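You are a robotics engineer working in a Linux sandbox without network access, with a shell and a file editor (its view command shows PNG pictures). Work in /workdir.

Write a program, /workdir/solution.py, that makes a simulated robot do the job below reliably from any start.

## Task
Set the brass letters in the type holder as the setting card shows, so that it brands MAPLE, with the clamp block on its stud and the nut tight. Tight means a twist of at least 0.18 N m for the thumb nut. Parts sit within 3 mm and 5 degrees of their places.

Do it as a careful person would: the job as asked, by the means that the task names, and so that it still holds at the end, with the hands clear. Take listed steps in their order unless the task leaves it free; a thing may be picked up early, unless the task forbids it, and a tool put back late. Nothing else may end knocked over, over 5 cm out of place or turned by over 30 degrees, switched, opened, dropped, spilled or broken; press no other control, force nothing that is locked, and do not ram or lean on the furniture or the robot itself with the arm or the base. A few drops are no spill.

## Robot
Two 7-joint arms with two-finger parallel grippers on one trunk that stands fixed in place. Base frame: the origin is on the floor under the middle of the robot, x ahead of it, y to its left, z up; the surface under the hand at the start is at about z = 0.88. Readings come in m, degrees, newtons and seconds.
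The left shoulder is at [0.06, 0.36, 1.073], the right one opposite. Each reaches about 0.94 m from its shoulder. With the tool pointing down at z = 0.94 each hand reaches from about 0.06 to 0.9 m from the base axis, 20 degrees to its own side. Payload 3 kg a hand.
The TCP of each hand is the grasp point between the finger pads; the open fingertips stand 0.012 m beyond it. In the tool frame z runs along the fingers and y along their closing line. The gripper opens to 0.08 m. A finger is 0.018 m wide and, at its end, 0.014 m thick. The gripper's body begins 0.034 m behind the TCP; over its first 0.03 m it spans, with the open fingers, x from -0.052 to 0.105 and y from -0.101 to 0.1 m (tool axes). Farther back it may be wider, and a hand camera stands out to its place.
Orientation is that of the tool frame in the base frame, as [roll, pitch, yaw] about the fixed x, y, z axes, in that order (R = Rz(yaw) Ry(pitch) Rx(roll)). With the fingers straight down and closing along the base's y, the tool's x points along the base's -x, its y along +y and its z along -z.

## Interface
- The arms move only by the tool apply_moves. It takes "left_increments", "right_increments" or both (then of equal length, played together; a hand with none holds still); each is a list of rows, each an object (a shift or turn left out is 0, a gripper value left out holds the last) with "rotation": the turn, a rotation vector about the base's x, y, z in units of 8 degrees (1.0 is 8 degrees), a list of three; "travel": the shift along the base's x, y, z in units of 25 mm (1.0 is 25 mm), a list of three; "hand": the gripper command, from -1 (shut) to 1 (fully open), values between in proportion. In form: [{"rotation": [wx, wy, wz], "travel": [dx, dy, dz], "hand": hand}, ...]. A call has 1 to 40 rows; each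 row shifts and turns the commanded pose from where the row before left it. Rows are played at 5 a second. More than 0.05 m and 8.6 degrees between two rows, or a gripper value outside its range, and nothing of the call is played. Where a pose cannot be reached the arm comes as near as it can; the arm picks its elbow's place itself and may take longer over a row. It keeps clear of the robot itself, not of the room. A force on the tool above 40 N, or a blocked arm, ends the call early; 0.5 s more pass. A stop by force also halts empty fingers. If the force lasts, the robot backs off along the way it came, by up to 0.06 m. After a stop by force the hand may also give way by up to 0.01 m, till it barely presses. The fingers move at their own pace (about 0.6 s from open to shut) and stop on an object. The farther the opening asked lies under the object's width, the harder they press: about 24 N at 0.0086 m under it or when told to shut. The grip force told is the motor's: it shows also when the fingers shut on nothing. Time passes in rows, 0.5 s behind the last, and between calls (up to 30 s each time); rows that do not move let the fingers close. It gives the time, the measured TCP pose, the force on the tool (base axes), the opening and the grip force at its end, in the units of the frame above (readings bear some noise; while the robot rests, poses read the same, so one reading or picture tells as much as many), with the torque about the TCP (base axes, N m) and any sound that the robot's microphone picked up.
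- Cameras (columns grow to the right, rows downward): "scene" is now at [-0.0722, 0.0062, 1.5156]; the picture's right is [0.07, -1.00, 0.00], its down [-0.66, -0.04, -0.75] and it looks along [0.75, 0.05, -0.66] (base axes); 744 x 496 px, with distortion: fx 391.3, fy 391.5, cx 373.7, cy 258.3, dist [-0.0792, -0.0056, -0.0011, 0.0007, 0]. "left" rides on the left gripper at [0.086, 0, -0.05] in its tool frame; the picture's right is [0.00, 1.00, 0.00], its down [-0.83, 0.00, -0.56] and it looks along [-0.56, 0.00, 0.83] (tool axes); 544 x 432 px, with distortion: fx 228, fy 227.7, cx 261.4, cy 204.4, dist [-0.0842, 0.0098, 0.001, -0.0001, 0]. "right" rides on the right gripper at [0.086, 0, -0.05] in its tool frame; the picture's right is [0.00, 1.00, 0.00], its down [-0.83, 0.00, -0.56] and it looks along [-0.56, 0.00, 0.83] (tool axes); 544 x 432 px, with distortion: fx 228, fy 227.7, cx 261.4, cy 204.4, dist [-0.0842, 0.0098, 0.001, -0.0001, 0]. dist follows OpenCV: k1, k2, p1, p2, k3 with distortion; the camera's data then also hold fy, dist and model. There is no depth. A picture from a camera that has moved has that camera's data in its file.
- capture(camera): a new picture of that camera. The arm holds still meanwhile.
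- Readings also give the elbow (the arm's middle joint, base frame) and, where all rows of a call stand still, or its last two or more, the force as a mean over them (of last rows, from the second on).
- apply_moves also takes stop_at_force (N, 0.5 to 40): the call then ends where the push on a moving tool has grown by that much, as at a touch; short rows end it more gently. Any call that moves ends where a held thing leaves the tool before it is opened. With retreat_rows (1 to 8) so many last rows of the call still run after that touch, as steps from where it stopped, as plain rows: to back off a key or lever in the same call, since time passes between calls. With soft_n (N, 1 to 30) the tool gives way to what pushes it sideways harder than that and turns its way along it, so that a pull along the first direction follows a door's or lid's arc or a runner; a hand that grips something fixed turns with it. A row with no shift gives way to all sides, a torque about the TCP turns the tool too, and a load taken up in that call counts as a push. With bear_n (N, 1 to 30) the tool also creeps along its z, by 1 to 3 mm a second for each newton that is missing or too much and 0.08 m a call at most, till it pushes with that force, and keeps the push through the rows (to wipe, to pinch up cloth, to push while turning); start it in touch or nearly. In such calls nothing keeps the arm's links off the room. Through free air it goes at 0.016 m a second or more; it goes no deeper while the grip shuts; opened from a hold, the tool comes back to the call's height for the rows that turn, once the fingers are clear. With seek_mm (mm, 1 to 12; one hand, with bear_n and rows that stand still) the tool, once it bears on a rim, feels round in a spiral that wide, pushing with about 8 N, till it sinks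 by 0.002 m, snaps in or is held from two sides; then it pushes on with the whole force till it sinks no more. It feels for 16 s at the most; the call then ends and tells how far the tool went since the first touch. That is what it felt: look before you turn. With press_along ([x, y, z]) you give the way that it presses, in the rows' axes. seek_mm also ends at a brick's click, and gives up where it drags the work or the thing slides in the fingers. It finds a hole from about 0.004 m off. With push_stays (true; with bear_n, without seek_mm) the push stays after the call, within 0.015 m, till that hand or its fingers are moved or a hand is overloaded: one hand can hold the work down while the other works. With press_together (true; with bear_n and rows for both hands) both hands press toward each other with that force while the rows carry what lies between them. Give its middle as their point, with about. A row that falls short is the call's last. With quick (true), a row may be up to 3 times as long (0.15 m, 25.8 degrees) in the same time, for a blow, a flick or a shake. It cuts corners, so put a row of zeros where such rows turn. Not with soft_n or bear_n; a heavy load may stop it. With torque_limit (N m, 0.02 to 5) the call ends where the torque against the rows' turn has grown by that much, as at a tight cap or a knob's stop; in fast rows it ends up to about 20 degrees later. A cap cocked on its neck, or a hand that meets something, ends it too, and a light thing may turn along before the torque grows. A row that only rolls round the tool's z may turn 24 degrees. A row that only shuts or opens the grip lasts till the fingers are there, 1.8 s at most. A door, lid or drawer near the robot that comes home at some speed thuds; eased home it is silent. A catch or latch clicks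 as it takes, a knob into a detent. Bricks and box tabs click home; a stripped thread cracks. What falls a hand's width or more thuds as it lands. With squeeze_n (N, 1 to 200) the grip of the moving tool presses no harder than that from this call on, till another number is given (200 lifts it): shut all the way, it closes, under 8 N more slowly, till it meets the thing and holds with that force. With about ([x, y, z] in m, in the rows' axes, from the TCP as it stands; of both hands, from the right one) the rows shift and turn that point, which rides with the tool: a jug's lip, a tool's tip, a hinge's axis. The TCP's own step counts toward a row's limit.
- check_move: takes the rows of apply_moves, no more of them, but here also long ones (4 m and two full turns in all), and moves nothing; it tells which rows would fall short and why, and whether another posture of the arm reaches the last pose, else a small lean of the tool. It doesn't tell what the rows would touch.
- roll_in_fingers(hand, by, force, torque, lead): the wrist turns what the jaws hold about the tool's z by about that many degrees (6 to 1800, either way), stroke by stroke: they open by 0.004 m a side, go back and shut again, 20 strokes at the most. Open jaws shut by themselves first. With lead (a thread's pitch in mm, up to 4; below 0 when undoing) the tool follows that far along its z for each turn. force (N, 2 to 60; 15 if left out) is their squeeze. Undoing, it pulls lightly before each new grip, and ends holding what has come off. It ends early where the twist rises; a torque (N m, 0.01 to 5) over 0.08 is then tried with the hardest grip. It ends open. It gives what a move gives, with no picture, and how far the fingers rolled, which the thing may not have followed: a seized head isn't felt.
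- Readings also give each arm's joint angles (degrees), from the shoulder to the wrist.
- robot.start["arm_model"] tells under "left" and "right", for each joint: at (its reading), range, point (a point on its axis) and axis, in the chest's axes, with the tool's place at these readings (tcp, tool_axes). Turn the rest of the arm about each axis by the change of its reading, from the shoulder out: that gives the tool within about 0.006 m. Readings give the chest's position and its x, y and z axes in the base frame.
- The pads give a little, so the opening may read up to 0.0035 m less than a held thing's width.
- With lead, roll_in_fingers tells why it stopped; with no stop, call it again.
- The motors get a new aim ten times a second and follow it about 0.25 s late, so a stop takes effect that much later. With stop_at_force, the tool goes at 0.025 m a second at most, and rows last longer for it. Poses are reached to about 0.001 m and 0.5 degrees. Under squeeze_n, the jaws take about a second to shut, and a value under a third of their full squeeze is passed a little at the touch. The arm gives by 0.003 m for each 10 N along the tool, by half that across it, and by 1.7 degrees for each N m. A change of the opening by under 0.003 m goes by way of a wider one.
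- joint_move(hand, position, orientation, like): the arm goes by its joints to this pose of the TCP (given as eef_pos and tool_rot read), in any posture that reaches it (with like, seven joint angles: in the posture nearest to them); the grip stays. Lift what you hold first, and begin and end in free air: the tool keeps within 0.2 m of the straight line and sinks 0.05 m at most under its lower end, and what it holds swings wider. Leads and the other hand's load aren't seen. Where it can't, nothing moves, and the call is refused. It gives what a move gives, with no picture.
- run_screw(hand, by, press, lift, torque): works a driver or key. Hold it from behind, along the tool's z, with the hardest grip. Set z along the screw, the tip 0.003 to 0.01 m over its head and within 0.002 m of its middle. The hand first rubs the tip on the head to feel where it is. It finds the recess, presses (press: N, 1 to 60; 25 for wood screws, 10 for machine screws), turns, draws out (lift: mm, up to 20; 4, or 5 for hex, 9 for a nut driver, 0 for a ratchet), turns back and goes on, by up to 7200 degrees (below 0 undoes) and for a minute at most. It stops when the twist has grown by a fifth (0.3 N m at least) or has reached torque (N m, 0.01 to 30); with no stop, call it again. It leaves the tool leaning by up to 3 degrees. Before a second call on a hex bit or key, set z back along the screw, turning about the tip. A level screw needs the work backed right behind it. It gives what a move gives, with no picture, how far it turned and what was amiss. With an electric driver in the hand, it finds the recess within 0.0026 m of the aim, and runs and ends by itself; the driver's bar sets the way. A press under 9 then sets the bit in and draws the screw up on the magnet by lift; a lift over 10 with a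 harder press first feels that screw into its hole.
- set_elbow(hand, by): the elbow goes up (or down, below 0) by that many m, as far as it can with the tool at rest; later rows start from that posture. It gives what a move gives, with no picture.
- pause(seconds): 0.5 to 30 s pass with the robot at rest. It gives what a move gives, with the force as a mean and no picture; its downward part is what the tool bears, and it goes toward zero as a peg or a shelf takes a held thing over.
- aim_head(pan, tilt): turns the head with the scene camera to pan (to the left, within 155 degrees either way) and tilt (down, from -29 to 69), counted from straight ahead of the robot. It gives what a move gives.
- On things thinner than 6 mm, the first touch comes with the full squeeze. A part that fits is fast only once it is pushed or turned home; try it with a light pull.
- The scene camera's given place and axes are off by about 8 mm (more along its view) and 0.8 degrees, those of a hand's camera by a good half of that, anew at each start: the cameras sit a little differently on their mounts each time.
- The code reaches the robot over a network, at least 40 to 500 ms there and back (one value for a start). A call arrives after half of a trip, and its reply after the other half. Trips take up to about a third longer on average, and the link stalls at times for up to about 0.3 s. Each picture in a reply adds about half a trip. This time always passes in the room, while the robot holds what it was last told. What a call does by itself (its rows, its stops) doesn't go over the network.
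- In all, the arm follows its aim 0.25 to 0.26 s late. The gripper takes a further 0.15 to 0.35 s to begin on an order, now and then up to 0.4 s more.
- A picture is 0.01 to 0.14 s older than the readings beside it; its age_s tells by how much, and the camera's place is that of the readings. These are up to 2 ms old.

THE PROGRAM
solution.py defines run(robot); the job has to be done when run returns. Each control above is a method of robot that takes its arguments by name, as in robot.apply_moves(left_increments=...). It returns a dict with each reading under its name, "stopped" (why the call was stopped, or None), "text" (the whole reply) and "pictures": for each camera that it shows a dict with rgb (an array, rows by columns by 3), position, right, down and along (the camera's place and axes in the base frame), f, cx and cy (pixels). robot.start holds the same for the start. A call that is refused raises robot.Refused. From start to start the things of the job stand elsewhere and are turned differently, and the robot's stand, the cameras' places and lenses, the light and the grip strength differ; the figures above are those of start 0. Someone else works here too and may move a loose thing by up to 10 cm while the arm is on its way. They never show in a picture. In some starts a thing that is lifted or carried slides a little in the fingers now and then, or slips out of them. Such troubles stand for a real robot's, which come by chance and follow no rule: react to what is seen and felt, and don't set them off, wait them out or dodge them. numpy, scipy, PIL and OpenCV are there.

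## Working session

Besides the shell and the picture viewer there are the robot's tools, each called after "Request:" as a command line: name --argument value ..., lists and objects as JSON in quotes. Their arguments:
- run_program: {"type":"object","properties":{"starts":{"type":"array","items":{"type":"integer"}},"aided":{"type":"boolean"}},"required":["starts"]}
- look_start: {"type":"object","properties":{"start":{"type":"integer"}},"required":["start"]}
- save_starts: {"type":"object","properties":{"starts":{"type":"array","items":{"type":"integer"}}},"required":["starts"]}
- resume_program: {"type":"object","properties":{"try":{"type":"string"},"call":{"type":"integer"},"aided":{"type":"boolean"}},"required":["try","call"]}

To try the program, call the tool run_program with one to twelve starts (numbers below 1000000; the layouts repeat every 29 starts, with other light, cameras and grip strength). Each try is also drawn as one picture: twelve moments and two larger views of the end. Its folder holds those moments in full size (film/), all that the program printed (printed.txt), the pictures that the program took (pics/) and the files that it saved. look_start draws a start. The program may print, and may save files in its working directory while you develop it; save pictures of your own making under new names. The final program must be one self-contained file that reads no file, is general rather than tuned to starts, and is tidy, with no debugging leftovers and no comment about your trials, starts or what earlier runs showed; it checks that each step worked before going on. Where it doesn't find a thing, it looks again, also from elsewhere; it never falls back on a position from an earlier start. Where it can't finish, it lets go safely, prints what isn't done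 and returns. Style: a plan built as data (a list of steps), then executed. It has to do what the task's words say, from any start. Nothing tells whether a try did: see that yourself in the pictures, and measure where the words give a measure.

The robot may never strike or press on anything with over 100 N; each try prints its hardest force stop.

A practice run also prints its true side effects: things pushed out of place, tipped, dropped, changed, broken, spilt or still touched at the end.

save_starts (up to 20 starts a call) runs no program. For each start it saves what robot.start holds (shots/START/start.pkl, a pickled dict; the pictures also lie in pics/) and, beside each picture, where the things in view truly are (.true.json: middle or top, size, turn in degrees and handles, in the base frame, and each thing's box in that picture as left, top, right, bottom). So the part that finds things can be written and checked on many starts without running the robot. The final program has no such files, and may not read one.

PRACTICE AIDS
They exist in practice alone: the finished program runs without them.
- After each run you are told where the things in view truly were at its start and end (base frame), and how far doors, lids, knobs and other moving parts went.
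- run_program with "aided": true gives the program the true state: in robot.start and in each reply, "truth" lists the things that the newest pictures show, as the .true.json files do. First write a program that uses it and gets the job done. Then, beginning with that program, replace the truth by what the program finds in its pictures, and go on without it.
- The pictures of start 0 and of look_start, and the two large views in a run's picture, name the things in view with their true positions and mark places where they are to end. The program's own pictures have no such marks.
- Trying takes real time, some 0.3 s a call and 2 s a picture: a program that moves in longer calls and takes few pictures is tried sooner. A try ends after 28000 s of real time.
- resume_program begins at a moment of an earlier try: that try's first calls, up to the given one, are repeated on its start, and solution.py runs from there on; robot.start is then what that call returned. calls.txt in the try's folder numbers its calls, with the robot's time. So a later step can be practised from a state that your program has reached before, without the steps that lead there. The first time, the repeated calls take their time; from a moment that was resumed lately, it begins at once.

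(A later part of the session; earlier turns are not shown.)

```bash
cd /workdir; R=$(ls -d runs/*|tail -1); echo $R; grep -v -E "^[0-9]+ (go| fine)" $R/printed.txt | cut -c1-430 | head -32
```

```text
runs/009_start11
13 down [0.6002, -0.1015, 0.9004] [0.2, 1.5, 2.4] r [0.2, -0.4, 0.3] F [0.0, 0.1, 1.0] M [0.01, 0.0, -0.01] w 0.0342 0.0 
14 grip [0.6002, -0.1015, 0.9004]  r [0.2, -0.4, 0.3] F [0.6, 0.3, -0.3] M [0.01, 0.0, -0.02] w 0.0214 43.6 
16 lift [0.5997, -0.1015, 0.9623] [-0.3, 1.5, 2.3] r [0.3, -0.3, 0.3] F [-0.8, -0.4, -1.2] M [-0.02, 0.01, 0.02] w 0.0214 44.3 
  TRUE ([0.601, -0.102, 0.948], -35.0, 0, [0.942, 0.954]) [0.605, 0.02, 0.903] -90.0
  TRUE ([0.605, -0.024, 0.937], -90.0, 0, [0.931, 0.943]) [0.605, 0.02, 0.903] -90.0
23 insert [0.6047, -0.0228, 0.9345] [-0.3, 1.2, 7.5] r [-0.1, -0.3, 0.1] F [-0.4, 0.6, 0.2] M [-0.04, -0.02, 0.02] w 0.0214 44.5 stopped in row 11 (right hand): the force on the tool changed by as much as
  TRUE ([0.605, -0.024, 0.92], -90.0, 0, [0.914, 0.926]) [0.605, 0.02, 0.903] -90.0
27 seek [0.6048, -0.0231, 0.9262] [-0.2, 0.9, 6.2] r [0.1, -0.1, -0.1] F [0.7, 0.0, 0.4] M [-0.03, 0.02, -0.01] w 0.0214 43.8 stopped in row 3 (right hand): it sank and bears again, or is held from two
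   >> ['the right tool went since the first touch: [-0.0001, -0.0004, -0.0081]', 'stopped in row 3 (right hand): it sank and bears again, or is held from two sides; the commanded pose is now the measured one']
  TRUE ([0.605, -0.024, 0.912], -90.0, 0, [0.906, 0.918]) [0.605, 0.02, 0.903] -90.0
29 grip [0.6048, -0.0232, 0.9263]  r [0.1, -0.1, -0.1] F [-0.4, 0.4, 0.2] M [-0.04, -0.01, -0.02] w 0.0305 0.1 
  TRUE ([0.605, -0.024, 0.908], -90.0, 0, [0.902, 0.914]) [0.605, 0.02, 0.903] -90.0
37 down [0.6635, -0.1006, 0.8959] [-0.5, -0.6, 0.9] r [0.2, -0.1, 0.0] F [-0.1, 0.3, -0.7] M [-0.02, 0.0, -0.03] w 0.0385 0.0 
38 grip [0.6634, -0.1005, 0.8959]  r [0.2, -0.1, 0.0] F [0.2, -0.9, -0.2] M [-0.01, -0.01, 0.0] w 0.0249 43.9 
40 lift [0.6632, -0.0995, 0.9619] [-0.8, 0.5, 1.9] r [0.2, -0.1, 0.0] F [-0.1, -0.9, 0.0] M [0.02, 0.05, -0.01] w 0.0249 43.6 
  TRUE ([0.664, -0.099, 0.953], -167.0, 0, [0.946, 0.96]) [0.605, 0.02, 0.903] -90.0
  TRUE ([0.606, -0.033, 0.937], 178.0, 0, [0.93, 0.944]) [0.605, 0.02, 0.903] -90.0
47 insert [0.6041, -0.0334, 0.9411] [-0.9, 0.1, 8.1] r [-0.2, 0.1, 0.0] F [-0.1, -0.5, -0.7] M [0.01, 0.0, -0.01] w 0.0249 43.7 stopped in row 4 (right hand): the force on the tool changed by as much as 
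  TRUE ([0.605, -0.033, 0.933], 178.0, 0, [0.925, 0.94]) [0.605, 0.02, 0.903] -90.0
51 seek [0.6041, -0.0338, 0.9356] [-0.9, -0.3, -5.4] r [-0.2, 0.1, 0.0] F [1.2, 0.6, 0.5] M [-0.01, -0.08, -0.02] w 0.0249 43.8 stopped in row 3 (right hand): it sank and bears again, or is held from two
   >> ['the right tool went since the first touch: [0.0, -0.0008, -0.0056]', 'stopped in row 3 (right hand): it sank and bears again, or is held from two sides; the commanded pose is now the measured one']
  TRUE ([0.605, -0.034, 0.927], 178.0, 0, [0.92, 0.934]) [0.605, 0.02, 0.903] -90.0
81 roll [0.6046, -0.0336, 0.9348] [-0.4, -0.1, -6.2] r [-0.6, 0.1, -0.4] F [-0.2, -0.7, 0.4] M [0.02, 0.03, 0.0] w 0.0396 0.0 
   >> ['fingers rolled: 360.0', 'strokes: 4']
  TRUE ([0.605, -0.034, 0.926], 178.0, 0, [0.919, 0.933]) [0.605, 0.02, 0.903] -90.0
136 roll [0.6049, -0.0336, 0.9341] [-0.1, -0.1, -6.9] r [-1.6, -0.3, -1.1] F [0.2, 0.5, -0.5] M [0.0, 0.0, 0.02] w 0.0405 0.0 
   >> ['fingers rolled: 720.0', 'strokes: 6']
  TRUE ([0.605, -0.034, 0.924], 180.0, 0, [0.917, 0.931]) [0.605, 0.02, 0.903] -90.0
206 roll [0.6045, -0.0336, 0.9323] [-0.5, -0.1, -8.7] r [-0.6, -1.6, -132.3] F [-0.3, -0.5, -0.3] M [-0.02, -0.03, 0.04] w 0.0397 0.0 
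   >> ['fingers rolled: 1030.0', 'strokes: 7']
  TRUE ([0.605, -0.034, 0.921], -117.0, 0, [0.914, 0.928]) [0.605, 0.02, 0.903] -90.0
274 roll [0.6052, -0.0351, 0.9321] [0.2, -1.6, -8.9] r [-1.3, -1.6, -132.9] F [0.7, -0.2, -0.4] M [0.0, -0.02, 0.0] w 0.0393 0.0 
```

```bash
cd /workdir; ls; ls dev runs; cat dev/geo.py; cat dev/data.py; cat dev/base2.py
```

```text
crop.py
dev
mont.py
pics
runs
shots
solution.py
start0
summ.py
tile.py
v
dev:
ba.py
base.py
base2.py
data.py
ex1.py
ex2.py
ex3.py
ex4.py
ex5.py
geo.py
m1.py
m2.py
m3.py

runs:
002_start1
003_start0
004_start0
005_start15
005_start18
005_start2
005_start4
005_start7
005_start9
006_start10
007_start7
008_start7
009_start11
import numpy as np, cv2, pickle
from scipy.spatial.transform import Rotation as Rot
from scipy.optimize import least_squares
class Cam:
    def __init__(s,pic):
        s.rgb=pic['rgb']; s.p=np.array(pic['position'],float); R=np.array([pic['right'],pic['down'],pic['along']],float).T
        u,_,v=np.linalg.svd(R); s.R=u@v
        s.K=np.array([[pic['f'],0,pic['cx']],[0,pic['fy'],pic['cy']],[0,0,1]]); s.d=np.array(pic['dist'],float)
    def corrected(s,c):
        o=object.__new__(Cam); o.__dict__=dict(s.__dict__); o.p=s.p+s.R@c[:3]; o.R=s.R@Rot.from_rotvec(c[3:6]).as_matrix(); return o
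    def proj(s,P):
        q=(np.asarray(P,float)-s.p)@s.R; x=q[...,0]/q[...,2]; y=q[...,1]/q[...,2]; r=x*x+y*y; k1,k2,p1,p2,k3=s.d
        a=1+r*(k1+r*(k2+r*k3))
        return np.stack([s.K[0,0]*(x*a+2*p1*x*y+p2*(r+2*x*x))+s.K[0,2],s.K[1,1]*(y*a+p1*(r+2*y*y)+2*p2*x*y)+s.K[1,2]],-1)
    def norm(s,uv):
        n=cv2.undistortPointsIter(np.asarray(uv,float).reshape(-1,1,2),s.K,s.d,None,None,(3,50,1e-9)).reshape(-1,2)
        return np.c_[n,np.ones(len(n))]
    def ray(s,uv): return s.norm(uv)@s.R.T
    def hit(s,uv,z):
        d=s.ray(uv); return s.p+d*((z-s.p[2])/d[:,2])[:,None]
    def ortho(s,o,ex,ey,nx,ny,res):
        X,Y=np.meshgrid((np.arange(nx)-(nx-1)/2)*res,(np.arange(ny)-(ny-1)/2)*res)
        P=np.array(o)+X[...,None]*np.array(ex)+Y[...,None]*np.array(ey)
        m=s.proj(P).astype(np.float32); m[((P-s.p)@s.R[:,2])<0.01]=-100
        return cv2.remap(s.rgb,m[...,0],m[...,1],cv2.INTER_CUBIC),P
import sys; sys.path.insert(0,'/workdir/dev')
from geo import *
import os
def tool(l):
    h=l['cam']; return np.array(l['read'][h+'_eef_pos']),Rot.from_euler('xyz',l['read'][h+'_tool_rot'],degrees=True).as_matrix()
sift=cv2.SIFT_create(contrastThreshold=0.008)
def calib(L,verbose=False,use=None):
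    cams=[Cam(l['pic']) for l in L]
    T=[tool(l) for l in L]
    Rm=Rot.from_matrix([R.T@c.R for (p,R),c in zip(T,cams)]).mean().as_matrix()
    t0=np.mean([R.T@(c.p-p) for (p,R),c in zip(T,cams)],0)
    for c,(p,R) in zip(cams,T): c.p=p+c.R@Rm.T@t0
    F=[]
    idx=range(len(cams)) if use is None else use
    for i in idx:
        c=cams[i]
        ctr=c.hit([[261,150]],0.88)[0]
        im,P=c.ortho(ctr,[0,-1,0],[-1,0,0],600,600,0.0008)
        uv=c.proj(P); m=(uv[...,0]>10)&(uv[...,0]<534)&(uv[...,1]>8)&(uv[...,1]<258)
        k,d=sift.detectAndCompute(cv2.cvtColor(im,cv2.COLOR_RGB2GRAY),m.astype(np.uint8))
        xy=np.array([q.pt for q in k]); W=ctr+np.c_[-(xy[:,1]-299.5),-(xy[:,0]-299.5),0*xy[:,0]]*0.0008
        F.append((i,W,c.proj(W),d))
    M=[]
    for a in range(len(F)):
        for b in range(a+1,len(F)):
            mm=cv2.BFMatcher().knnMatch(F[a][3],F[b][3],k=2)
            g=[(x.queryIdx,x.trainIdx) for x,y in mm if x.distance<0.7*y.distance and np.linalg.norm(F[a][1][x.queryIdx]-F[b][1][x.trainIdx])<0.025]
            if len(g)>5:
                g=np.array(g); i,j=F[a][0],F[b][0]; M.append((i,j,cams[i].norm(F[a][2][g[:,0]]),cams[j].norm(F[b][2][g[:,1]])))
    def hit(c,n,z): d=n@c.R.T; return (c.p+d*((z-c.p[2])/d[:,2])[:,None])[:,:2]
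    def res(x):
        cc=[c.corrected(x) for c in cams]
        return np.concatenate([(hit(cc[i],a,0.88)-hit(cc[j],b,0.88)).ravel() for i,j,a,b in M])*1000
    x=np.zeros(6)
    for fs in [2,0.7,0.3]: x=least_squares(res,x,loss='cauchy',f_scale=fs,x_scale=1e-3).x
    if verbose: print(len(cams),sum(len(m[2]) for m in M),np.round(t0*1000,1),np.round((t0+Rm@x[:3])*1000,2),np.round(np.degrees(x[3:]),2),np.round(np.median(abs(res(x))),2),np.round(Rot.from_matrix(Rm).as_rotvec(degrees=True),1),cams[0].K[0,0])
    return [c.corrected(x) for c in cams]
def load(run):
    f=f'/workdir/runs/{run}/cal.pkl'
    if os.path.exists(f): return pickle.load(open(f,'rb'))
    L=pickle.load(open(f'/workdir/runs/{run}/log.pkl','rb'))
    for h in('left','right'):
        S=[l for l in L if l['cam']==h]
        print(run,h); calib(S,True,range(4))
        for l,c in zip(S,calib(S,True)): l['c']=c
    pickle.dump(L,open(f,'wb')); return L
RUNS=['005_start%d'%s for s in(2,4,7,9,15,18)]
if __name__=='__main__':
    G={}; ly=[]
    for r in RUNS:
        for l in load(r):
            t=l['T'].get(l['tag'])
            if not t: continue
            a=np.radians(t['yaw']); ex=[np.cos(a),np.sin(a),0]; ey=[np.sin(a),-np.cos(a),0]
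            if t['tilt']==0:
                z=t['foot_top_z'][1]-(0.001 if 'letter' in l['tag'] else 0)
                G.setdefault(l['tag'],[]).append(l['c'].ortho([*t['centre'][:2],z],ex,ey,170,170,0.0002 if 'clamp' not in l['tag'] else 0.0003)[0])
            else:
                uv=l['c'].proj(np.array(t['centre'])); ly.append(cv2.resize(cv2.getRectSubPix(l['c'].rgb,(85,85),tuple(uv)),None,fx=3,fy=3,interpolation=cv2.INTER_CUBIC))
    cv2.imwrite('/workdir/v/a.png',np.vstack([np.hstack((G[k]*3)[:8]) for k in sorted(G)])[...,::-1])
    while len(ly)%6: ly.append(ly[0]*0)
    cv2.imwrite('/workdir/v/b.png',np.vstack([np.hstack(ly[i:i+6]) for i in range(0,len(ly),6)])[...,::-1])
import numpy as np, cv2, pickle, time
from scipy.spatial.transform import Rotation as Rot
def Rz(d): return Rot.from_euler('z',d,degrees=True).as_matrix()
def Ry(d): return Rot.from_euler('y',d,degrees=True).as_matrix()
def Rx(d): return Rot.from_euler('x',d,degrees=True).as_matrix()
DOWN=np.diag([-1.,1,-1])
def down(yaw=0,tilt=0): return Rz(yaw)@DOWN@Ry(tilt)
LOG=[]
class Arm:
    def __init__(s,robot,h):
        s.r=robot; s.h=h; s.last=robot.start; s.sync(); s.yaw=np.degrees(np.arctan2(-s.R[0,1],s.R[1,1]))
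        if h=='right' and s.yaw<-100: s.yaw+=360
        if h=='left' and s.yaw>100: s.yaw-=360
        s.tilt=0
    @property
    def p(s): return np.array(s.last[s.h+'_eef_pos'])
    @property
    def R(s): return Rot.from_euler('xyz',s.last[s.h+'_tool_rot'],degrees=True).as_matrix()
    def sync(s): s.aim=s.p; s.aimR=s.R
    def show(s,tag,tgt=None):
        l=s.last;h=s.h
        print(f"{l['clock']:.0f}",tag,np.round(s.p,4).tolist(),'' if tgt is None else np.round((s.p-tgt)*1000,1).tolist(),'r',np.round(Rot.from_matrix(s.R@down(s.yaw,s.tilt).T).as_rotvec(degrees=True),1).tolist(),'F',l[h+'_contact_force'],'M',l[h+'_moment'],'w',l[h+'_gripper_width'],l[h+'_grasp_force'],(l["stopped"] or "")[:75])
    def send(s,rows,**kw):
        s.last=s.r.apply_moves(**{s.h+'_increments':rows},**kw)
    def go(s,p,yaw=None,tilt=None,grip=None,step=0.03,still=1,tag='go',**kw):
        yaw=s.yaw if yaw is None else yaw; tilt=s.tilt if tilt is None else tilt
        p=np.array(p,float); d=p-s.aim
        n=int(max(1,np.ceil(np.linalg.norm(d)/step),np.ceil(np.hypot(yaw-s.yaw,tilt-s.tilt)/7.5)))
        rows=[];R0=s.aimR
        for i in range(1,n+1):
            R1=down(s.yaw+(yaw-s.yaw)*i/n,s.tilt+(tilt-s.tilt)*i/n)
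            rows.append({'travel':(d/n/0.025).tolist(),'rotation':(Rot.from_matrix(R1@R0.T).as_rotvec(degrees=True)/8).tolist()}); R0=R1
            if grip is not None: rows[-1]['hand']=grip/0.04-1
        rows+=[{}]*still
        for i in range(0,len(rows),40): s.send(rows[i:i+40],**kw)
        s.yaw,s.tilt=yaw,tilt; s.aim=p; s.aimR=R0
        if s.last["stopped"] or np.linalg.norm(s.p-p)>0.003: s.sync()
        s.show(tag,p); return s.last['stopped']
    def fine(s,p,tol=0.00035,n=4):
        for i in range(n):
            e=np.array(p)-s.p
            if np.linalg.norm(e[:2])<tol: break
            s.send([{'travel':(e*0.8/0.025).tolist()},{}]); s.show(' fine',p)
        s.aim=np.array(p,float)
    def grip(s,w,**kw):
        s.send([{'hand':w/0.04-1},{}],**kw); s.show('grip')
    def snap(s,tag='',cam=None):
        cam=cam or s.h; r=s.r.capture(camera=cam)
        LOG.append(dict(tag=tag,cam=cam,pic=r['pictures'][cam],read={k:v for k,v in s.last.items() if k not in('pictures','text','truth','arm_model')},truth=r.get('truth')))
        pickle.dump(LOG,open('log.pkl','wb'))
        return {t['name']:t for t in r['truth']}
```

```bash
cd /workdir; cat dev/ex4.py; cat dev/ex5.py; cat summ.py; cat crop.py tile.py
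```

```text
def tr(s,n):
    t=s.get(n); print('  TRUE',None if t is None else (t['centre'],t['yaw'],t['tilt'],t['foot_top_z']))
def extra(a): print('   >>',[l for l in a.last['text'].split('\n') if not l.startswith(('left','right','chest','head','clock'))])
def run(robot):
    T={t['name']:t for t in robot.start['truth']}
    H=np.array(T['type holder']['centre']); H[2]=0.88; hy=T['type holder']['yaw']
    def W(u,v,z): return H+Rz(hy)@np.array([u,v,z])
    L=Arm(robot,'left'); a=Arm(robot,'right')
    L.go([0.3,0.62,1.17])
    u=-0.0725
    for k,n in enumerate('elpam'):
        t=T[f'letter {n} type']; w=t['size'][0]; c=np.array(t['centre']); top=t['foot_top_z'][1]-0.002
        yaw=(t['yaw']+180+100)%360-100
        off=Rz(t['yaw'])@np.array([0.002,0,0])
        g=np.array([c[0],c[1],top+0.001])+off
        a.go([*g[:2],0.97],yaw,grip=0.034)
        a.go(g+[0,0,0.02])
        a.go(g,step=0.008,stop_at_force=6,tag='down')
        a.grip(0,squeeze_n=40)
        a.go([*g[:2],0.96],tag='lift')
        lat=[0,0.0008,0.0014,-0.002,0.003][k]
        q=W(u+w/2+0.002+0.004,lat,0.022+0.026)
        a.go(q+[0,0,0.04],hy+180); a.go(q+[0,0,0.015]); a.fine(q+[0,0,0.015]); tr(a.snap('over'),t['name'])
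        st=a.go(q+[0,0,0.001],step=0.003,stop_at_force=4,tag='insert')
        if a.p[2]>q[2]+0.005:
            a.send([{}]*3,bear_n=8,seek_mm=4); a.sync(); a.show('seek',q); extra(a)
            tr(a.snap('sought'),t['name'])
            a.go([*a.p[:2],q[2]+0.001])
        a.go(a.aim+Rz(hy)@np.array([-0.009,0,0]),step=0.002,stop_at_force=6,tag='slide'); print('  u',(H[1]-a.p[1])*1000,(u+w/2+0.002)*1000)
        a.grip(0.032)
        a.go([*a.p[:2],0.97]); tr(a.snap('set'),t['name'])
        u+=w
    for yaw,uu,vv in[(90,0.05,0),(0,0.03,0.05),(45,0.02,0.03),(140,0.02,-0.03),(90,0.0,0)]:
        a.go(W(uu,vv,0.08),yaw,still=2); a.snap('row')
def tr(s,n):
    t=s.get(n); print('  TRUE',None if t is None else (t['centre'],t['yaw'],t['tilt'],t['foot_top_z']),s['type holder']['centre'],s['type holder']['yaw'])
def extra(a): print('   >>',[l for l in a.last['text'].split('\n') if not l.startswith(('left','right_','right joints','chest','head','clock'))])
def run(robot):
    T={t['name']:t for t in robot.start['truth']}
    H=np.array(T['type holder']['centre']); H[2]=0.88; hy=T['type holder']['yaw']
    def W(u,v,z): return H+Rz(hy)@np.array([u,v,z])
    L=Arm(robot,'left'); a=Arm(robot,'right')
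    L.go([0.3,0.62,1.17])
    t=T['clamp block']; c=np.array(t['centre'])
    yaw=(t['yaw']+180+100)%360-100
    g=np.array([c[0],c[1],0.892+0.012-0.006])
    a.go([*g[:2],0.97],yaw,grip=0.034); a.go(g+[0,0,0.02]); a.go(g,step=0.004,stop_at_force=6,tag='down')
    a.grip(0,squeeze_n=40); a.go([*g[:2],0.96],tag='lift'); tr(a.snap('held'),t['name'])
    q=W(0.0535-0.0095,0,0.022+0.018)
    a.go(q+[0,0,0.04],hy+180); a.go(q+[0,0,0.03]); a.fine(q+[0,0,0.03],0.0006); tr(a.snap('over'),t['name'])
    a.go(q+[0,0,0.007],step=0.002,stop_at_force=4,tag='insert'); tr(a.snap('in'),t['name'])
    if a.p[2]>q[2]+0.009:
        a.send([{}]*3,bear_n=6,seek_mm=4); a.sync(); a.show('seek',q); extra(a); tr(a.snap('sought'),t['name'])
    a.grip(0.03); a.go([*a.p[:2],0.97]); tr(a.snap('set'),t['name'])
    c=np.array(T['thumb nut']['centre']); g=np.array([c[0],c[1],0.88+0.012+0.003])
    a.go([*g[:2],0.97],45,grip=0.038); a.go(g+[0,0,0.02]); a.go(g,step=0.004,stop_at_force=6,tag='down')
    a.grip(0,squeeze_n=40); a.go([*g[:2],0.96],tag='lift'); tr(a.snap('held'),'thumb nut')
    q=W(0.0535,0,0.046+0.015)
    a.go(q+[0,0,0.02],30); a.go(q+[0,0,0.005]); a.fine(q+[0,0,0.005],0.0006); tr(a.snap('over'),'thumb nut')
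    a.go(q-[0,0,0.008],step=0.002,stop_at_force=4,tag='insert'); tr(a.snap('in'),'thumb nut')
    a.send([{}]*3,bear_n=5,seek_mm=3); a.sync(); a.show('seek',q); extra(a); tr(a.snap('sought'),'thumb nut')
    for i in range(8):
        a.last=robot.roll_in_fingers(hand='right',by=[360,720,1800][min(i,2)],force=15,torque=0.3,lead=0.8); a.sync(); a.show('roll',q); extra(a); tr(a.snap('rolled'),'thumb nut')
        if i>0 and 'twist' in a.last['text']: break
    a.go([*a.p[:2],0.98]); tr(a.snap('end'),'thumb nut')
import json,glob,pickle,sys
for s in range(29):
    T={}
    for f in glob.glob(f'shots/{s}/pics/*.true.json'):
        for t in json.load(open(f))['things']: T[t['name']]=t
    if not T: continue
    d=pickle.load(open(f'shots/{s}/start.pkl','rb'))
    print('---',s,'L',d['left_eef_pos'],'R',d['right_eef_pos'],d['head pan, tilt'], d['chest position'])
    for n in sorted(T):
        t=T[n]
        if any(k in n for k in['letter','clamp','nut','type','setting','vice jaw']):
            print('  ',n.ljust(16),t['centre'],t.get('size'),t.get('yaw'),t.get('tilt'))
    print('   other:',[n for n in T if not any(k in n for k in['letter','clamp','nut','type','setting','vice'])])
import sys,cv2
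f,x0,y0,x1,y1,k,out=sys.argv[1],*map(int,sys.argv[2:7]),sys.argv[7]
im=cv2.imread(f)[y0:y1,x0:x1]
cv2.imwrite(out,cv2.resize(im,None,fx=k,fy=k,interpolation=cv2.INTER_CUBIC))
import sys,cv2,numpy as np
out,k,cols=sys.argv[1],float(sys.argv[2]),int(sys.argv[3])
ims=[]
for f in sys.argv[4:]:
    im=cv2.imread(f); im=cv2.resize(im,(int(544*k),int(432*k)),interpolation=cv2.INTER_CUBIC if k>1 else cv2.INTER_AREA)
    cv2.putText(im,f.split('/')[-1],(5,int(425*k)),0,0.5,(0,255,255),1); ims.append(im)
while len(ims)%cols: ims.append(np.zeros_like(ims[0]))
cv2.imwrite(out,np.vstack([np.hstack(ims[i:i+cols]) for i in range(0,len(ims),cols)]))
```

```bash
cd /workdir; python summ.py | head -150; ls runs/005_start2 runs/005_start2/pics; cat dev/ex3.py
```

```text
--- 0 L [0.5487, 0.2968, 1.2279] R [0.6426, -0.152, 1.1735] [3.8, 41.2] [0.0, -0.0, 1.0731]
   clamp block      [0.583, -0.17, 0.886] [0.047, 0.022, 0.012] -134.0 0
   letter a type    [0.537, 0.038, 0.893] [0.02, 0.022, 0.027] -76.0 0
   letter e type    [0.761, 0.023, 0.893] [0.016, 0.022, 0.027] -90.0 0
   letter h type    [0.72, 0.081, 0.901] [0.019, 0.022, 0.027] -92.0 0
   letter l type    [0.759, -0.18, 0.893] [0.015, 0.022, 0.027] 84.0 0
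   letter m type    [0.765, 0.183, 0.893] [0.023, 0.022, 0.027] -175.0 0
   letter p type    [0.634, 0.138, 0.893] [0.017, 0.022, 0.027] -88.0 0
   letter s type    [0.72, -0.063, 0.901] [0.018, 0.022, 0.027] -88.0 0
   setting card     [0.666, 0.266, 0.922] [0.15, 0.087, 0.084] -79.0 0
   thumb nut        [0.57, -0.104, 0.887] [0.026, 0.026, 0.014] 133.0 0
   type board       [0.72, -0.015, 0.884] [0.33, 0.05, 0.008] -90.0 0
   type holder      [0.605, 0.02, 0.903] [0.17, 0.072, 0.046] -90.0 0
   vice jaw         [0.54, -0.3, 0.95] None None None
   other: ['bench scale tare button', 'pasteboard care card']
--- 1 L [0.6166, 0.1691, 1.196] R [0.4283, -0.3247, 1.1848] [-8.3, 42.0] [0.0, 0.0001, 1.0729]
   clamp block      [0.539, -0.082, 0.886] [0.047, 0.022, 0.012] 76.0 0
   letter a type    [0.656, -0.277, 0.893] [0.02, 0.022, 0.027] -26.0 0
   letter e type    [0.646, -0.201, 0.893] [0.016, 0.022, 0.027] 91.0 0
   letter h type    [0.72, -0.019, 0.901] [0.019, 0.022, 0.027] -92.0 0
   letter l type    [0.597, -0.236, 0.893] [0.015, 0.022, 0.027] 90.0 0
   letter m type    [0.672, -0.115, 0.893] [0.023, 0.022, 0.027] -45.0 0
   letter p type    [0.701, -0.063, 0.901] [0.017, 0.022, 0.027] -130.0 0
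   letter s type    [0.72, -0.163, 0.901] [0.018, 0.022, 0.027] -88.0 0
   setting card     [0.698, 0.168, 0.922] [0.15, 0.087, 0.084] -70.0 0
   thumb nut        [0.54, -0.18, 0.887] [0.026, 0.026, 0.014] -84.0 0
   type board       [0.72, -0.115, 0.884] [0.33, 0.05, 0.008] -90.0 0
   type holder      [0.605, -0.08, 0.903] [0.17, 0.072, 0.046] -90.0 0
   vice jaw         [0.54, -0.4, 0.95] None None None
   other: ['bare ash butter board']
--- 2 L [0.6167, 0.1088, 1.1606] R [0.5829, -0.3037, 1.1947] [-14.2, 43.5] [0.0001, -0.0, 1.073]
   clamp block      [0.54, -0.267, 0.886] [0.047, 0.022, 0.012] 137.0 0
   letter a type    [0.546, -0.204, 0.893] [0.02, 0.022, 0.027] 46.0 0
   letter e type    [0.723, -0.14, 0.891] [0.016, 0.022, 0.027] -100.0 90
   letter h type    [0.67, -0.019, 0.901] [0.019, 0.022, 0.027] -92.0 0
   letter l type    [0.485, -0.169, 0.893] [0.015, 0.022, 0.027] -138.0 0
   letter m type    [0.579, 0.035, 0.893] [0.023, 0.022, 0.027] -162.0 0
   letter p type    [0.619, -0.011, 0.893] [0.017, 0.022, 0.027] 25.0 0
   letter s type    [0.67, -0.163, 0.901] [0.018, 0.022, 0.027] -88.0 0
   setting card     [0.602, 0.161, 0.922] [0.15, 0.087, 0.084] -89.0 0
   thumb nut        [0.599, -0.259, 0.887] [0.026, 0.026, 0.014] -141.0 0
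   type board       [0.67, -0.115, 0.884] [0.33, 0.05, 0.008] -90.0 0
   type holder      [0.555, -0.08, 0.903] [0.17, 0.072, 0.046] -90.0 0
   vice jaw         [0.49, -0.4, 0.95] None None None
   other: ['bare ash butter board', 'bench scale tare button']
--- 3 L [0.6165, 0.2864, 1.2206] R [0.5077, -0.1742, 1.1629] [-2.6, 40.9] [0.0001, -0.0, 1.0731]
   clamp block      [0.558, -0.156, 0.886] [0.047, 0.022, 0.012] 96.0 0
   letter a type    [0.736, 0.028, 0.901] [0.02, 0.022, 0.027] -115.0 0
   letter e type    [0.67, 0.007, 0.893] [0.016, 0.022, 0.027] 141.0 0
   letter h type    [0.72, 0.081, 0.901] [0.019, 0.022, 0.027] -92.0 0
   letter l type    [0.768, -0.172, 0.893] [0.015, 0.022, 0.027] 47.0 0
   letter m type    [0.669, 0.136, 0.893] [0.023, 0.022, 0.027] 57.0 0
   letter p type    [0.601, 0.172, 0.893] [0.017, 0.022, 0.027] -137.0 0
   letter s type    [0.72, -0.063, 0.901] [0.018, 0.022, 0.027] -88.0 0
   setting card     [0.698, 0.245, 0.922] [0.15, 0.087, 0.084] -92.0 0
   thumb nut        [0.642, -0.097, 0.887] [0.026, 0.026, 0.014] -1.0 0
   type board       [0.72, -0.015, 0.884] [0.33, 0.05, 0.008] -90.0 0
   type holder      [0.605, 0.02, 0.903] [0.17, 0.072, 0.046] -90.0 0
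   vice jaw         [0.54, -0.3, 0.95] None None None
   other: ['bare ash butter board', 'bench scale tare button']
--- 4 L [0.4573, 0.254, 1.1529] R [0.5418, -0.2425, 1.1481] [0.3, 38.0] [0.0, 0.0003, 1.0729]
   clamp block      [0.673, -0.164, 0.886] [0.047, 0.022, 0.012] 178.0 0
   letter a type    [0.613, -0.108, 0.893] [0.02, 0.022, 0.027] 129.0 0
   letter e type    [0.825, -0.031, 0.891] [0.016, 0.022, 0.027] -93.0 90
   letter h type    [0.77, 0.081, 0.901] [0.019, 0.022, 0.027] -92.0 0
   letter l type    [0.811, 0.209, 0.893] [0.015, 0.022, 0.027] 95.0 0
   letter m type    [0.711, -0.044, 0.891] [0.023, 0.022, 0.027] 178.0 90
   letter p type    [0.82, 0.13, 0.893] [0.017, 0.022, 0.027] 62.0 0
   letter s type    [0.77, -0.063, 0.901] [0.018, 0.022, 0.027] -88.0 0
   setting card     [0.674, 0.245, 0.922] [0.15, 0.087, 0.084] -88.0 0
   thumb nut        [0.717, 0.018, 0.887] [0.026, 0.026, 0.014] 1.0 0
   type board       [0.77, -0.015, 0.884] [0.33, 0.05, 0.008] -90.0 0
   type holder      [0.655, 0.02, 0.903] [0.17, 0.072, 0.046] -90.0 0
   vice jaw         [0.59, -0.3, 0.95] None None None
   other: ['pasteboard care card', 'bench scale tare button']
--- 5 L [0.6535, 0.2378, 1.1457] R [0.4805, -0.2394, 1.2002] [-2.7, 44.6] [0.0003, 0.0, 1.073]
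   clamp block      [0.463, -0.147, 0.886] [0.047, 0.022, 0.012] -113.0 0
   letter a type    [0.634, -0.174, 0.901] [0.02, 0.022, 0.027] 89.0 0
   letter e type    [0.575, 0.015, 0.893] [0.016, 0.022, 0.027] -103.0 0
   letter h type    [0.62, 0.081, 0.901] [0.019, 0.022, 0.027] -92.0 0
   letter l type    [0.661, 0.049, 0.893] [0.015, 0.022, 0.027] -121.0 0
   letter m type    [0.634, -0.006, 0.901] [0.023, 0.022, 0.027] -144.0 0
   letter p type    [0.493, 0.137, 0.893] [0.017, 0.022, 0.027] 124.0 0
   setting card     [0.557, 0.262, 0.922] [0.15, 0.087, 0.084] -92.0 0
   thumb nut        [0.517, -0.165, 0.887] [0.026, 0.026, 0.014] 143.0 0
   type board       [0.62, -0.015, 0.884] [0.33, 0.05, 0.008] -90.0 0
   type holder      [0.505, 0.02, 0.903] [0.17, 0.072, 0.046] -90.0 0
   vice jaw         [0.44, -0.3, 0.95] None None None
   other: ['bare ash butter board', 'finished stirring paddle', 'finished pan turner']
--- 6 L [0.6004, 0.1426, 1.1242] R [0.5614, -0.3498, 1.126] [-3.9, 42.6] [0.0002, -0.0, 1.073]
   clamp block      [0.528, -0.165, 0.886] [0.047, 0.022, 0.012] 157.0 0
   letter a type    [0.714, -0.156, 0.893] [0.02, 0.022, 0.027] -21.0 0
   letter e type    [0.622, -0.105, 0.893] [0.016, 0.022, 0.027] -36.0 0
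   letter h type    [0.67, 0.031, 0.901] [0.019, 0.022, 0.027] -92.0 0
   letter l type    [0.675, -0.051, 0.901] [0.015, 0.022, 0.027] 69.0 0
   letter m type    [0.567, 0.13, 0.893] [0.023, 0.022, 0.027] 164.0 0
   letter p type    [0.484, -0.106, 0.893] [0.017, 0.022, 0.027] 152.0 0
   letter s type    [0.67, -0.113, 0.901] [0.018, 0.022, 0.027] -88.0 0
   setting card     [0.648, 0.227, 0.922] [0.15, 0.087, 0.084] -91.0 0
   thumb nut        [0.596, -0.201, 0.887] [0.026, 0.026, 0.014] -118.0 0
   type board       [0.67, -0.065, 0.884] [0.33, 0.05, 0.008] -90.0 0
   type holder      [0.555, -0.03, 0.903] [0.17, 0.072, 0.046] -90.0 0
   vice jaw         [0.489, -0.35, 0.95] None None None
   other: ['pasteboard care card', 'bare ash butter board']
--- 7 L [0.5407, 0.2341, 1.183] R [0.5076, -0.1973, 1.1872] [0.8, 44.9] [0.0, 0.0001, 1.0727]
   clamp block      [0.552, -0.169, 0.886] [0.047, 0.022, 0.012] -125.0 0
   letter a type    [0.571, 0.012, 0.893] [0.02, 0.022, 0.027] 3.0 0
   letter e type    [0.459, -0.138, 0.893] [0.016, 0.022, 0.027] -50.0 0
   letter h type    [0.62, 0.081, 0.901] [0.019, 0.022, 0.027] -92.0 0
   letter l type    [0.67, 0.125, 0.893] [0.015, 0.022, 0.027] -150.0 0
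   letter m type    [0.668, -0.063, 0.893] [0.023, 0.022, 0.027] -36.0 0
   letter p type    [0.501, 0.159, 0.893] [0.017, 0.022, 0.027] -57.0 0
   letter s type    [0.62, -0.063, 0.901] [0.018, 0.022, 0.027] -88.0 0
   setting card     [0.572, 0.277, 0.922] [0.15, 0.087, 0.084] -78.0 0
   thumb nut        [0.505, -0.101, 0.887] [0.026, 0.026, 0.014] 81.0 0
   type board       [0.62, -0.015, 0.884] [0.33, 0.05, 0.008] -90.0 0
   type holder      [0.505, 0.02, 0.903] [0.17, 0.072, 0.046] -90.0 0
   vice jaw         [0.44, -0.3, 0.95] None None None
   other: ['bench scale tare button', 'bare ash butter board']
--- 8 L [0.5117, 0.2052, 1.2212] R [0.5535, -0.2597, 1.1849] [-3.0, 37.9] [0.0, 0.0, 1.0731]
   clamp block      [0.705, -0.111, 0.886] [0.047, 0.022, 0.012] -156.0 0
   letter a type    [0.787, -0.022, 0.901] [0.02, 0.022, 0.027] -157.0 0
   letter e type    [0.765, 0.129, 0.901] [0.016, 0.022, 0.027] -109.0 0
   letter h type    [0.776, 0.072, 0.901] [0.019, 0.022, 0.027] -93.0 0
   letter l type    [0.814, -0.115, 0.893] [0.015, 0.022, 0.027] -118.0 0
   letter m type    [0.719, -0.012, 0.893] [0.023, 0.022, 0.027] -110.0 0
   letter p type    [0.725, 0.069, 0.893] [0.017, 0.022, 0.027] -102.0 0
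   letter s type    [0.773, -0.072, 0.901] [0.018, 0.022, 0.027] -89.0 0
   setting card     [0.663, 0.236, 0.922] [0.15, 0.087, 0.084] -93.0 0
   thumb nut        [0.628, -0.129, 0.887] [0.026, 0.026, 0.014] -6.0 0
   type board       [0.774, -0.024, 0.884] [0.33, 0.05, 0.008] -91.0 0
   type holder      [0.655, 0.02, 0.903] [0.17, 0.072, 0.046] -90.0 0
   vice jaw         [0.59, -0.3, 0.95] None None None
   other: ['pasteboard care card', 'bench scale tare button']
--- 9 L [0.5105, 0.2445, 1.1369] R [0.4987, -0.1809, 1.1841] [2.1, 44.8] [-0.0001, -0.0001, 1.073]
   clamp block      [0.471, -0.175, 0.886] [0.047, 0.022, 0.012] -108.0 0
   letter a type    [0.642, -0.017, 0.901] [0.02, 0.022, 0.027] -96.0 0
   letter e type    [0.662, 0.214, 0.893] [0.016, 0.022, 0.027] -146.0 0
   letter h type    [0.62, 0.081, 0.901] [0.019, 0.022, 0.027] -92.0 0
   letter l type    [0.666, 0.051, 0.887] [0.015, 0.022, 0.027] -168.0 90
   letter m type    [0.565, 0.141, 0.893] [0.023, 0.022, 0.027] -155.0 0
   letter p type    [0.664, 0.14, 0.893] [0.017, 0.022, 0.027] 32.0 0
   letter s type    [0.62, -0.063, 0.901] [0.018, 0.022, 0.027] -88.0 0
   setting card     [0.507, 0.261, 0.922] [0.15, 0.087, 0.084] -107.0 0
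   thumb nut        [0.544, -0.153, 0.887] [0.026, 0.026, 0.014] 90.0 0
   type board       [0.62, -0.015, 0.884] [0.33, 0.05, 0.008] -90.0 0
   type holder      [0.505, 0.02, 0.903] [0.17, 0.072, 0.046] -90.0 0
   vice jaw         [0.44, -0.3, 0.95] None None None
   other: ['bare ash butter board', 'bench scale tare button']
--- 10 L [0.5474, 0.2765, 1.1657] R [0.5394, -0.1653, 1.1424] [12.8, 47.7] [-0.0, -0.0001, 1.0729]
runs/005_start2:
cal.pkl
calls.txt
film
film.png
log.pkl
pics
printed.txt
solution.py

runs/005_start2/pics:
000_left.json
000_left.png
000_right.json
000_right.png
000_scene.json
000_scene.png
006_scene.json
006_scene.png
008_right.json
008_right.png
011_right.json
011_right.png
013_right.json
013_right.png
016_right.json
016_right.png
018_right.json
018_right.png
021_right.json
021_right.png
024_right.json
024_right.png
026_right.json
026_right.png
029_right.json
029_right.png
031_right.json
031_right.png
033_right.json
033_right.png
036_right.json
036_right.png
038_right.json
038_right.png
041_right.json
041_right.png
044_right.json
044_right.png
049_left.json
049_left.png
052_left.json
052_left.png
054_left.json
054_left.png
057_left.json
057_left.png
059_left.json
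059_left.png
def run(robot):
    b=Bot(robot)
    T={t['name']:t for t in robot.start['truth']}
    H=np.array(T['type holder']['centre']); H[2]=0.88; hy=T['type holder']['yaw']+90
    def W(u,v,z): return H+Rz(hy)@np.array([v,-u,z])
    def go(h,p,R,grip=None):
        rows=b.rows(h,p,R,grip)
        while len(rows)>38:
            b.last=robot.apply_moves(**{h+'_increments':rows[:30]}); rows=b.rows(h,p,R,grip)
        b.last=robot.apply_moves(**{h+'_increments':rows+[{},{}]})
        e=(b.pose(h)[0]-p)*1000
        if np.linalg.norm(e)>5 or b.last['stopped']: print(h,np.round(p,3),'err',np.round(e,1),b.last['stopped'])
    SH={'left':np.array([0.06,0.36]),'right':np.array([0.06,-0.36])}
    def park(h):
        p,R=b.pose(h); go(h,[p[0],p[1],1.15],None)
        go(h,np.array([0.30,0.62,1.17]) if h=='left' else np.array([0.36,-0.45,1.17]),down(0))
    def look(h,q,yaw,height,tilt=0,ahead=0.035,tag=''):
        R=down(yaw,tilt); cam=np.array([q[0],q[1],0.88+height])-Rz(yaw)@np.array([ahead,0,0])
        go(h,cam-R@np.array([0.086,0,-0.05]),R); b.snap(h,tag)
    park('left'); park('right'); b.snap('scene','scene')
    things=[t for n,t in T.items() if n.startswith('letter') or n in('clamp block','thumb nut')]
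    for h in('right','left'):
        s=1 if h=='left' else -1
        look(h,W(-s*0.1,0.04,0),hy,0.27,ahead=0.07,tag='survey')
        look(h,W(0,0.0,0),hy,0.2,tilt=-15,ahead=0.1,tag='cal')
        look(h,W(-s*0.02,0.0,0),hy+80,0.17,tag='cal')
        look(h,W(-s*0.02,0.0,0),hy-80,0.17,tag='cal')
        for t in things:
            c=np.array(t['centre'])
            if min(SH,key=lambda k:np.linalg.norm(SH[k]-c[:2]))!=h: continue
            far=np.linalg.norm(SH[h]-c[:2])>0.75
            look(h,c,hy,0.15,tilt=-12 if far else 0,tag=t['name'])
            if t['tilt']>0 or np.random.rand()<0.4:
                for a in ([80,-80] if t['tilt']>0 else [np.random.uniform(-80,80)]):
                    look(h,c,hy+a,0.15,ahead=0.08,tag=t['name'])
        park(h)
    for l in b.log: l['T']=T
    b.save()
```

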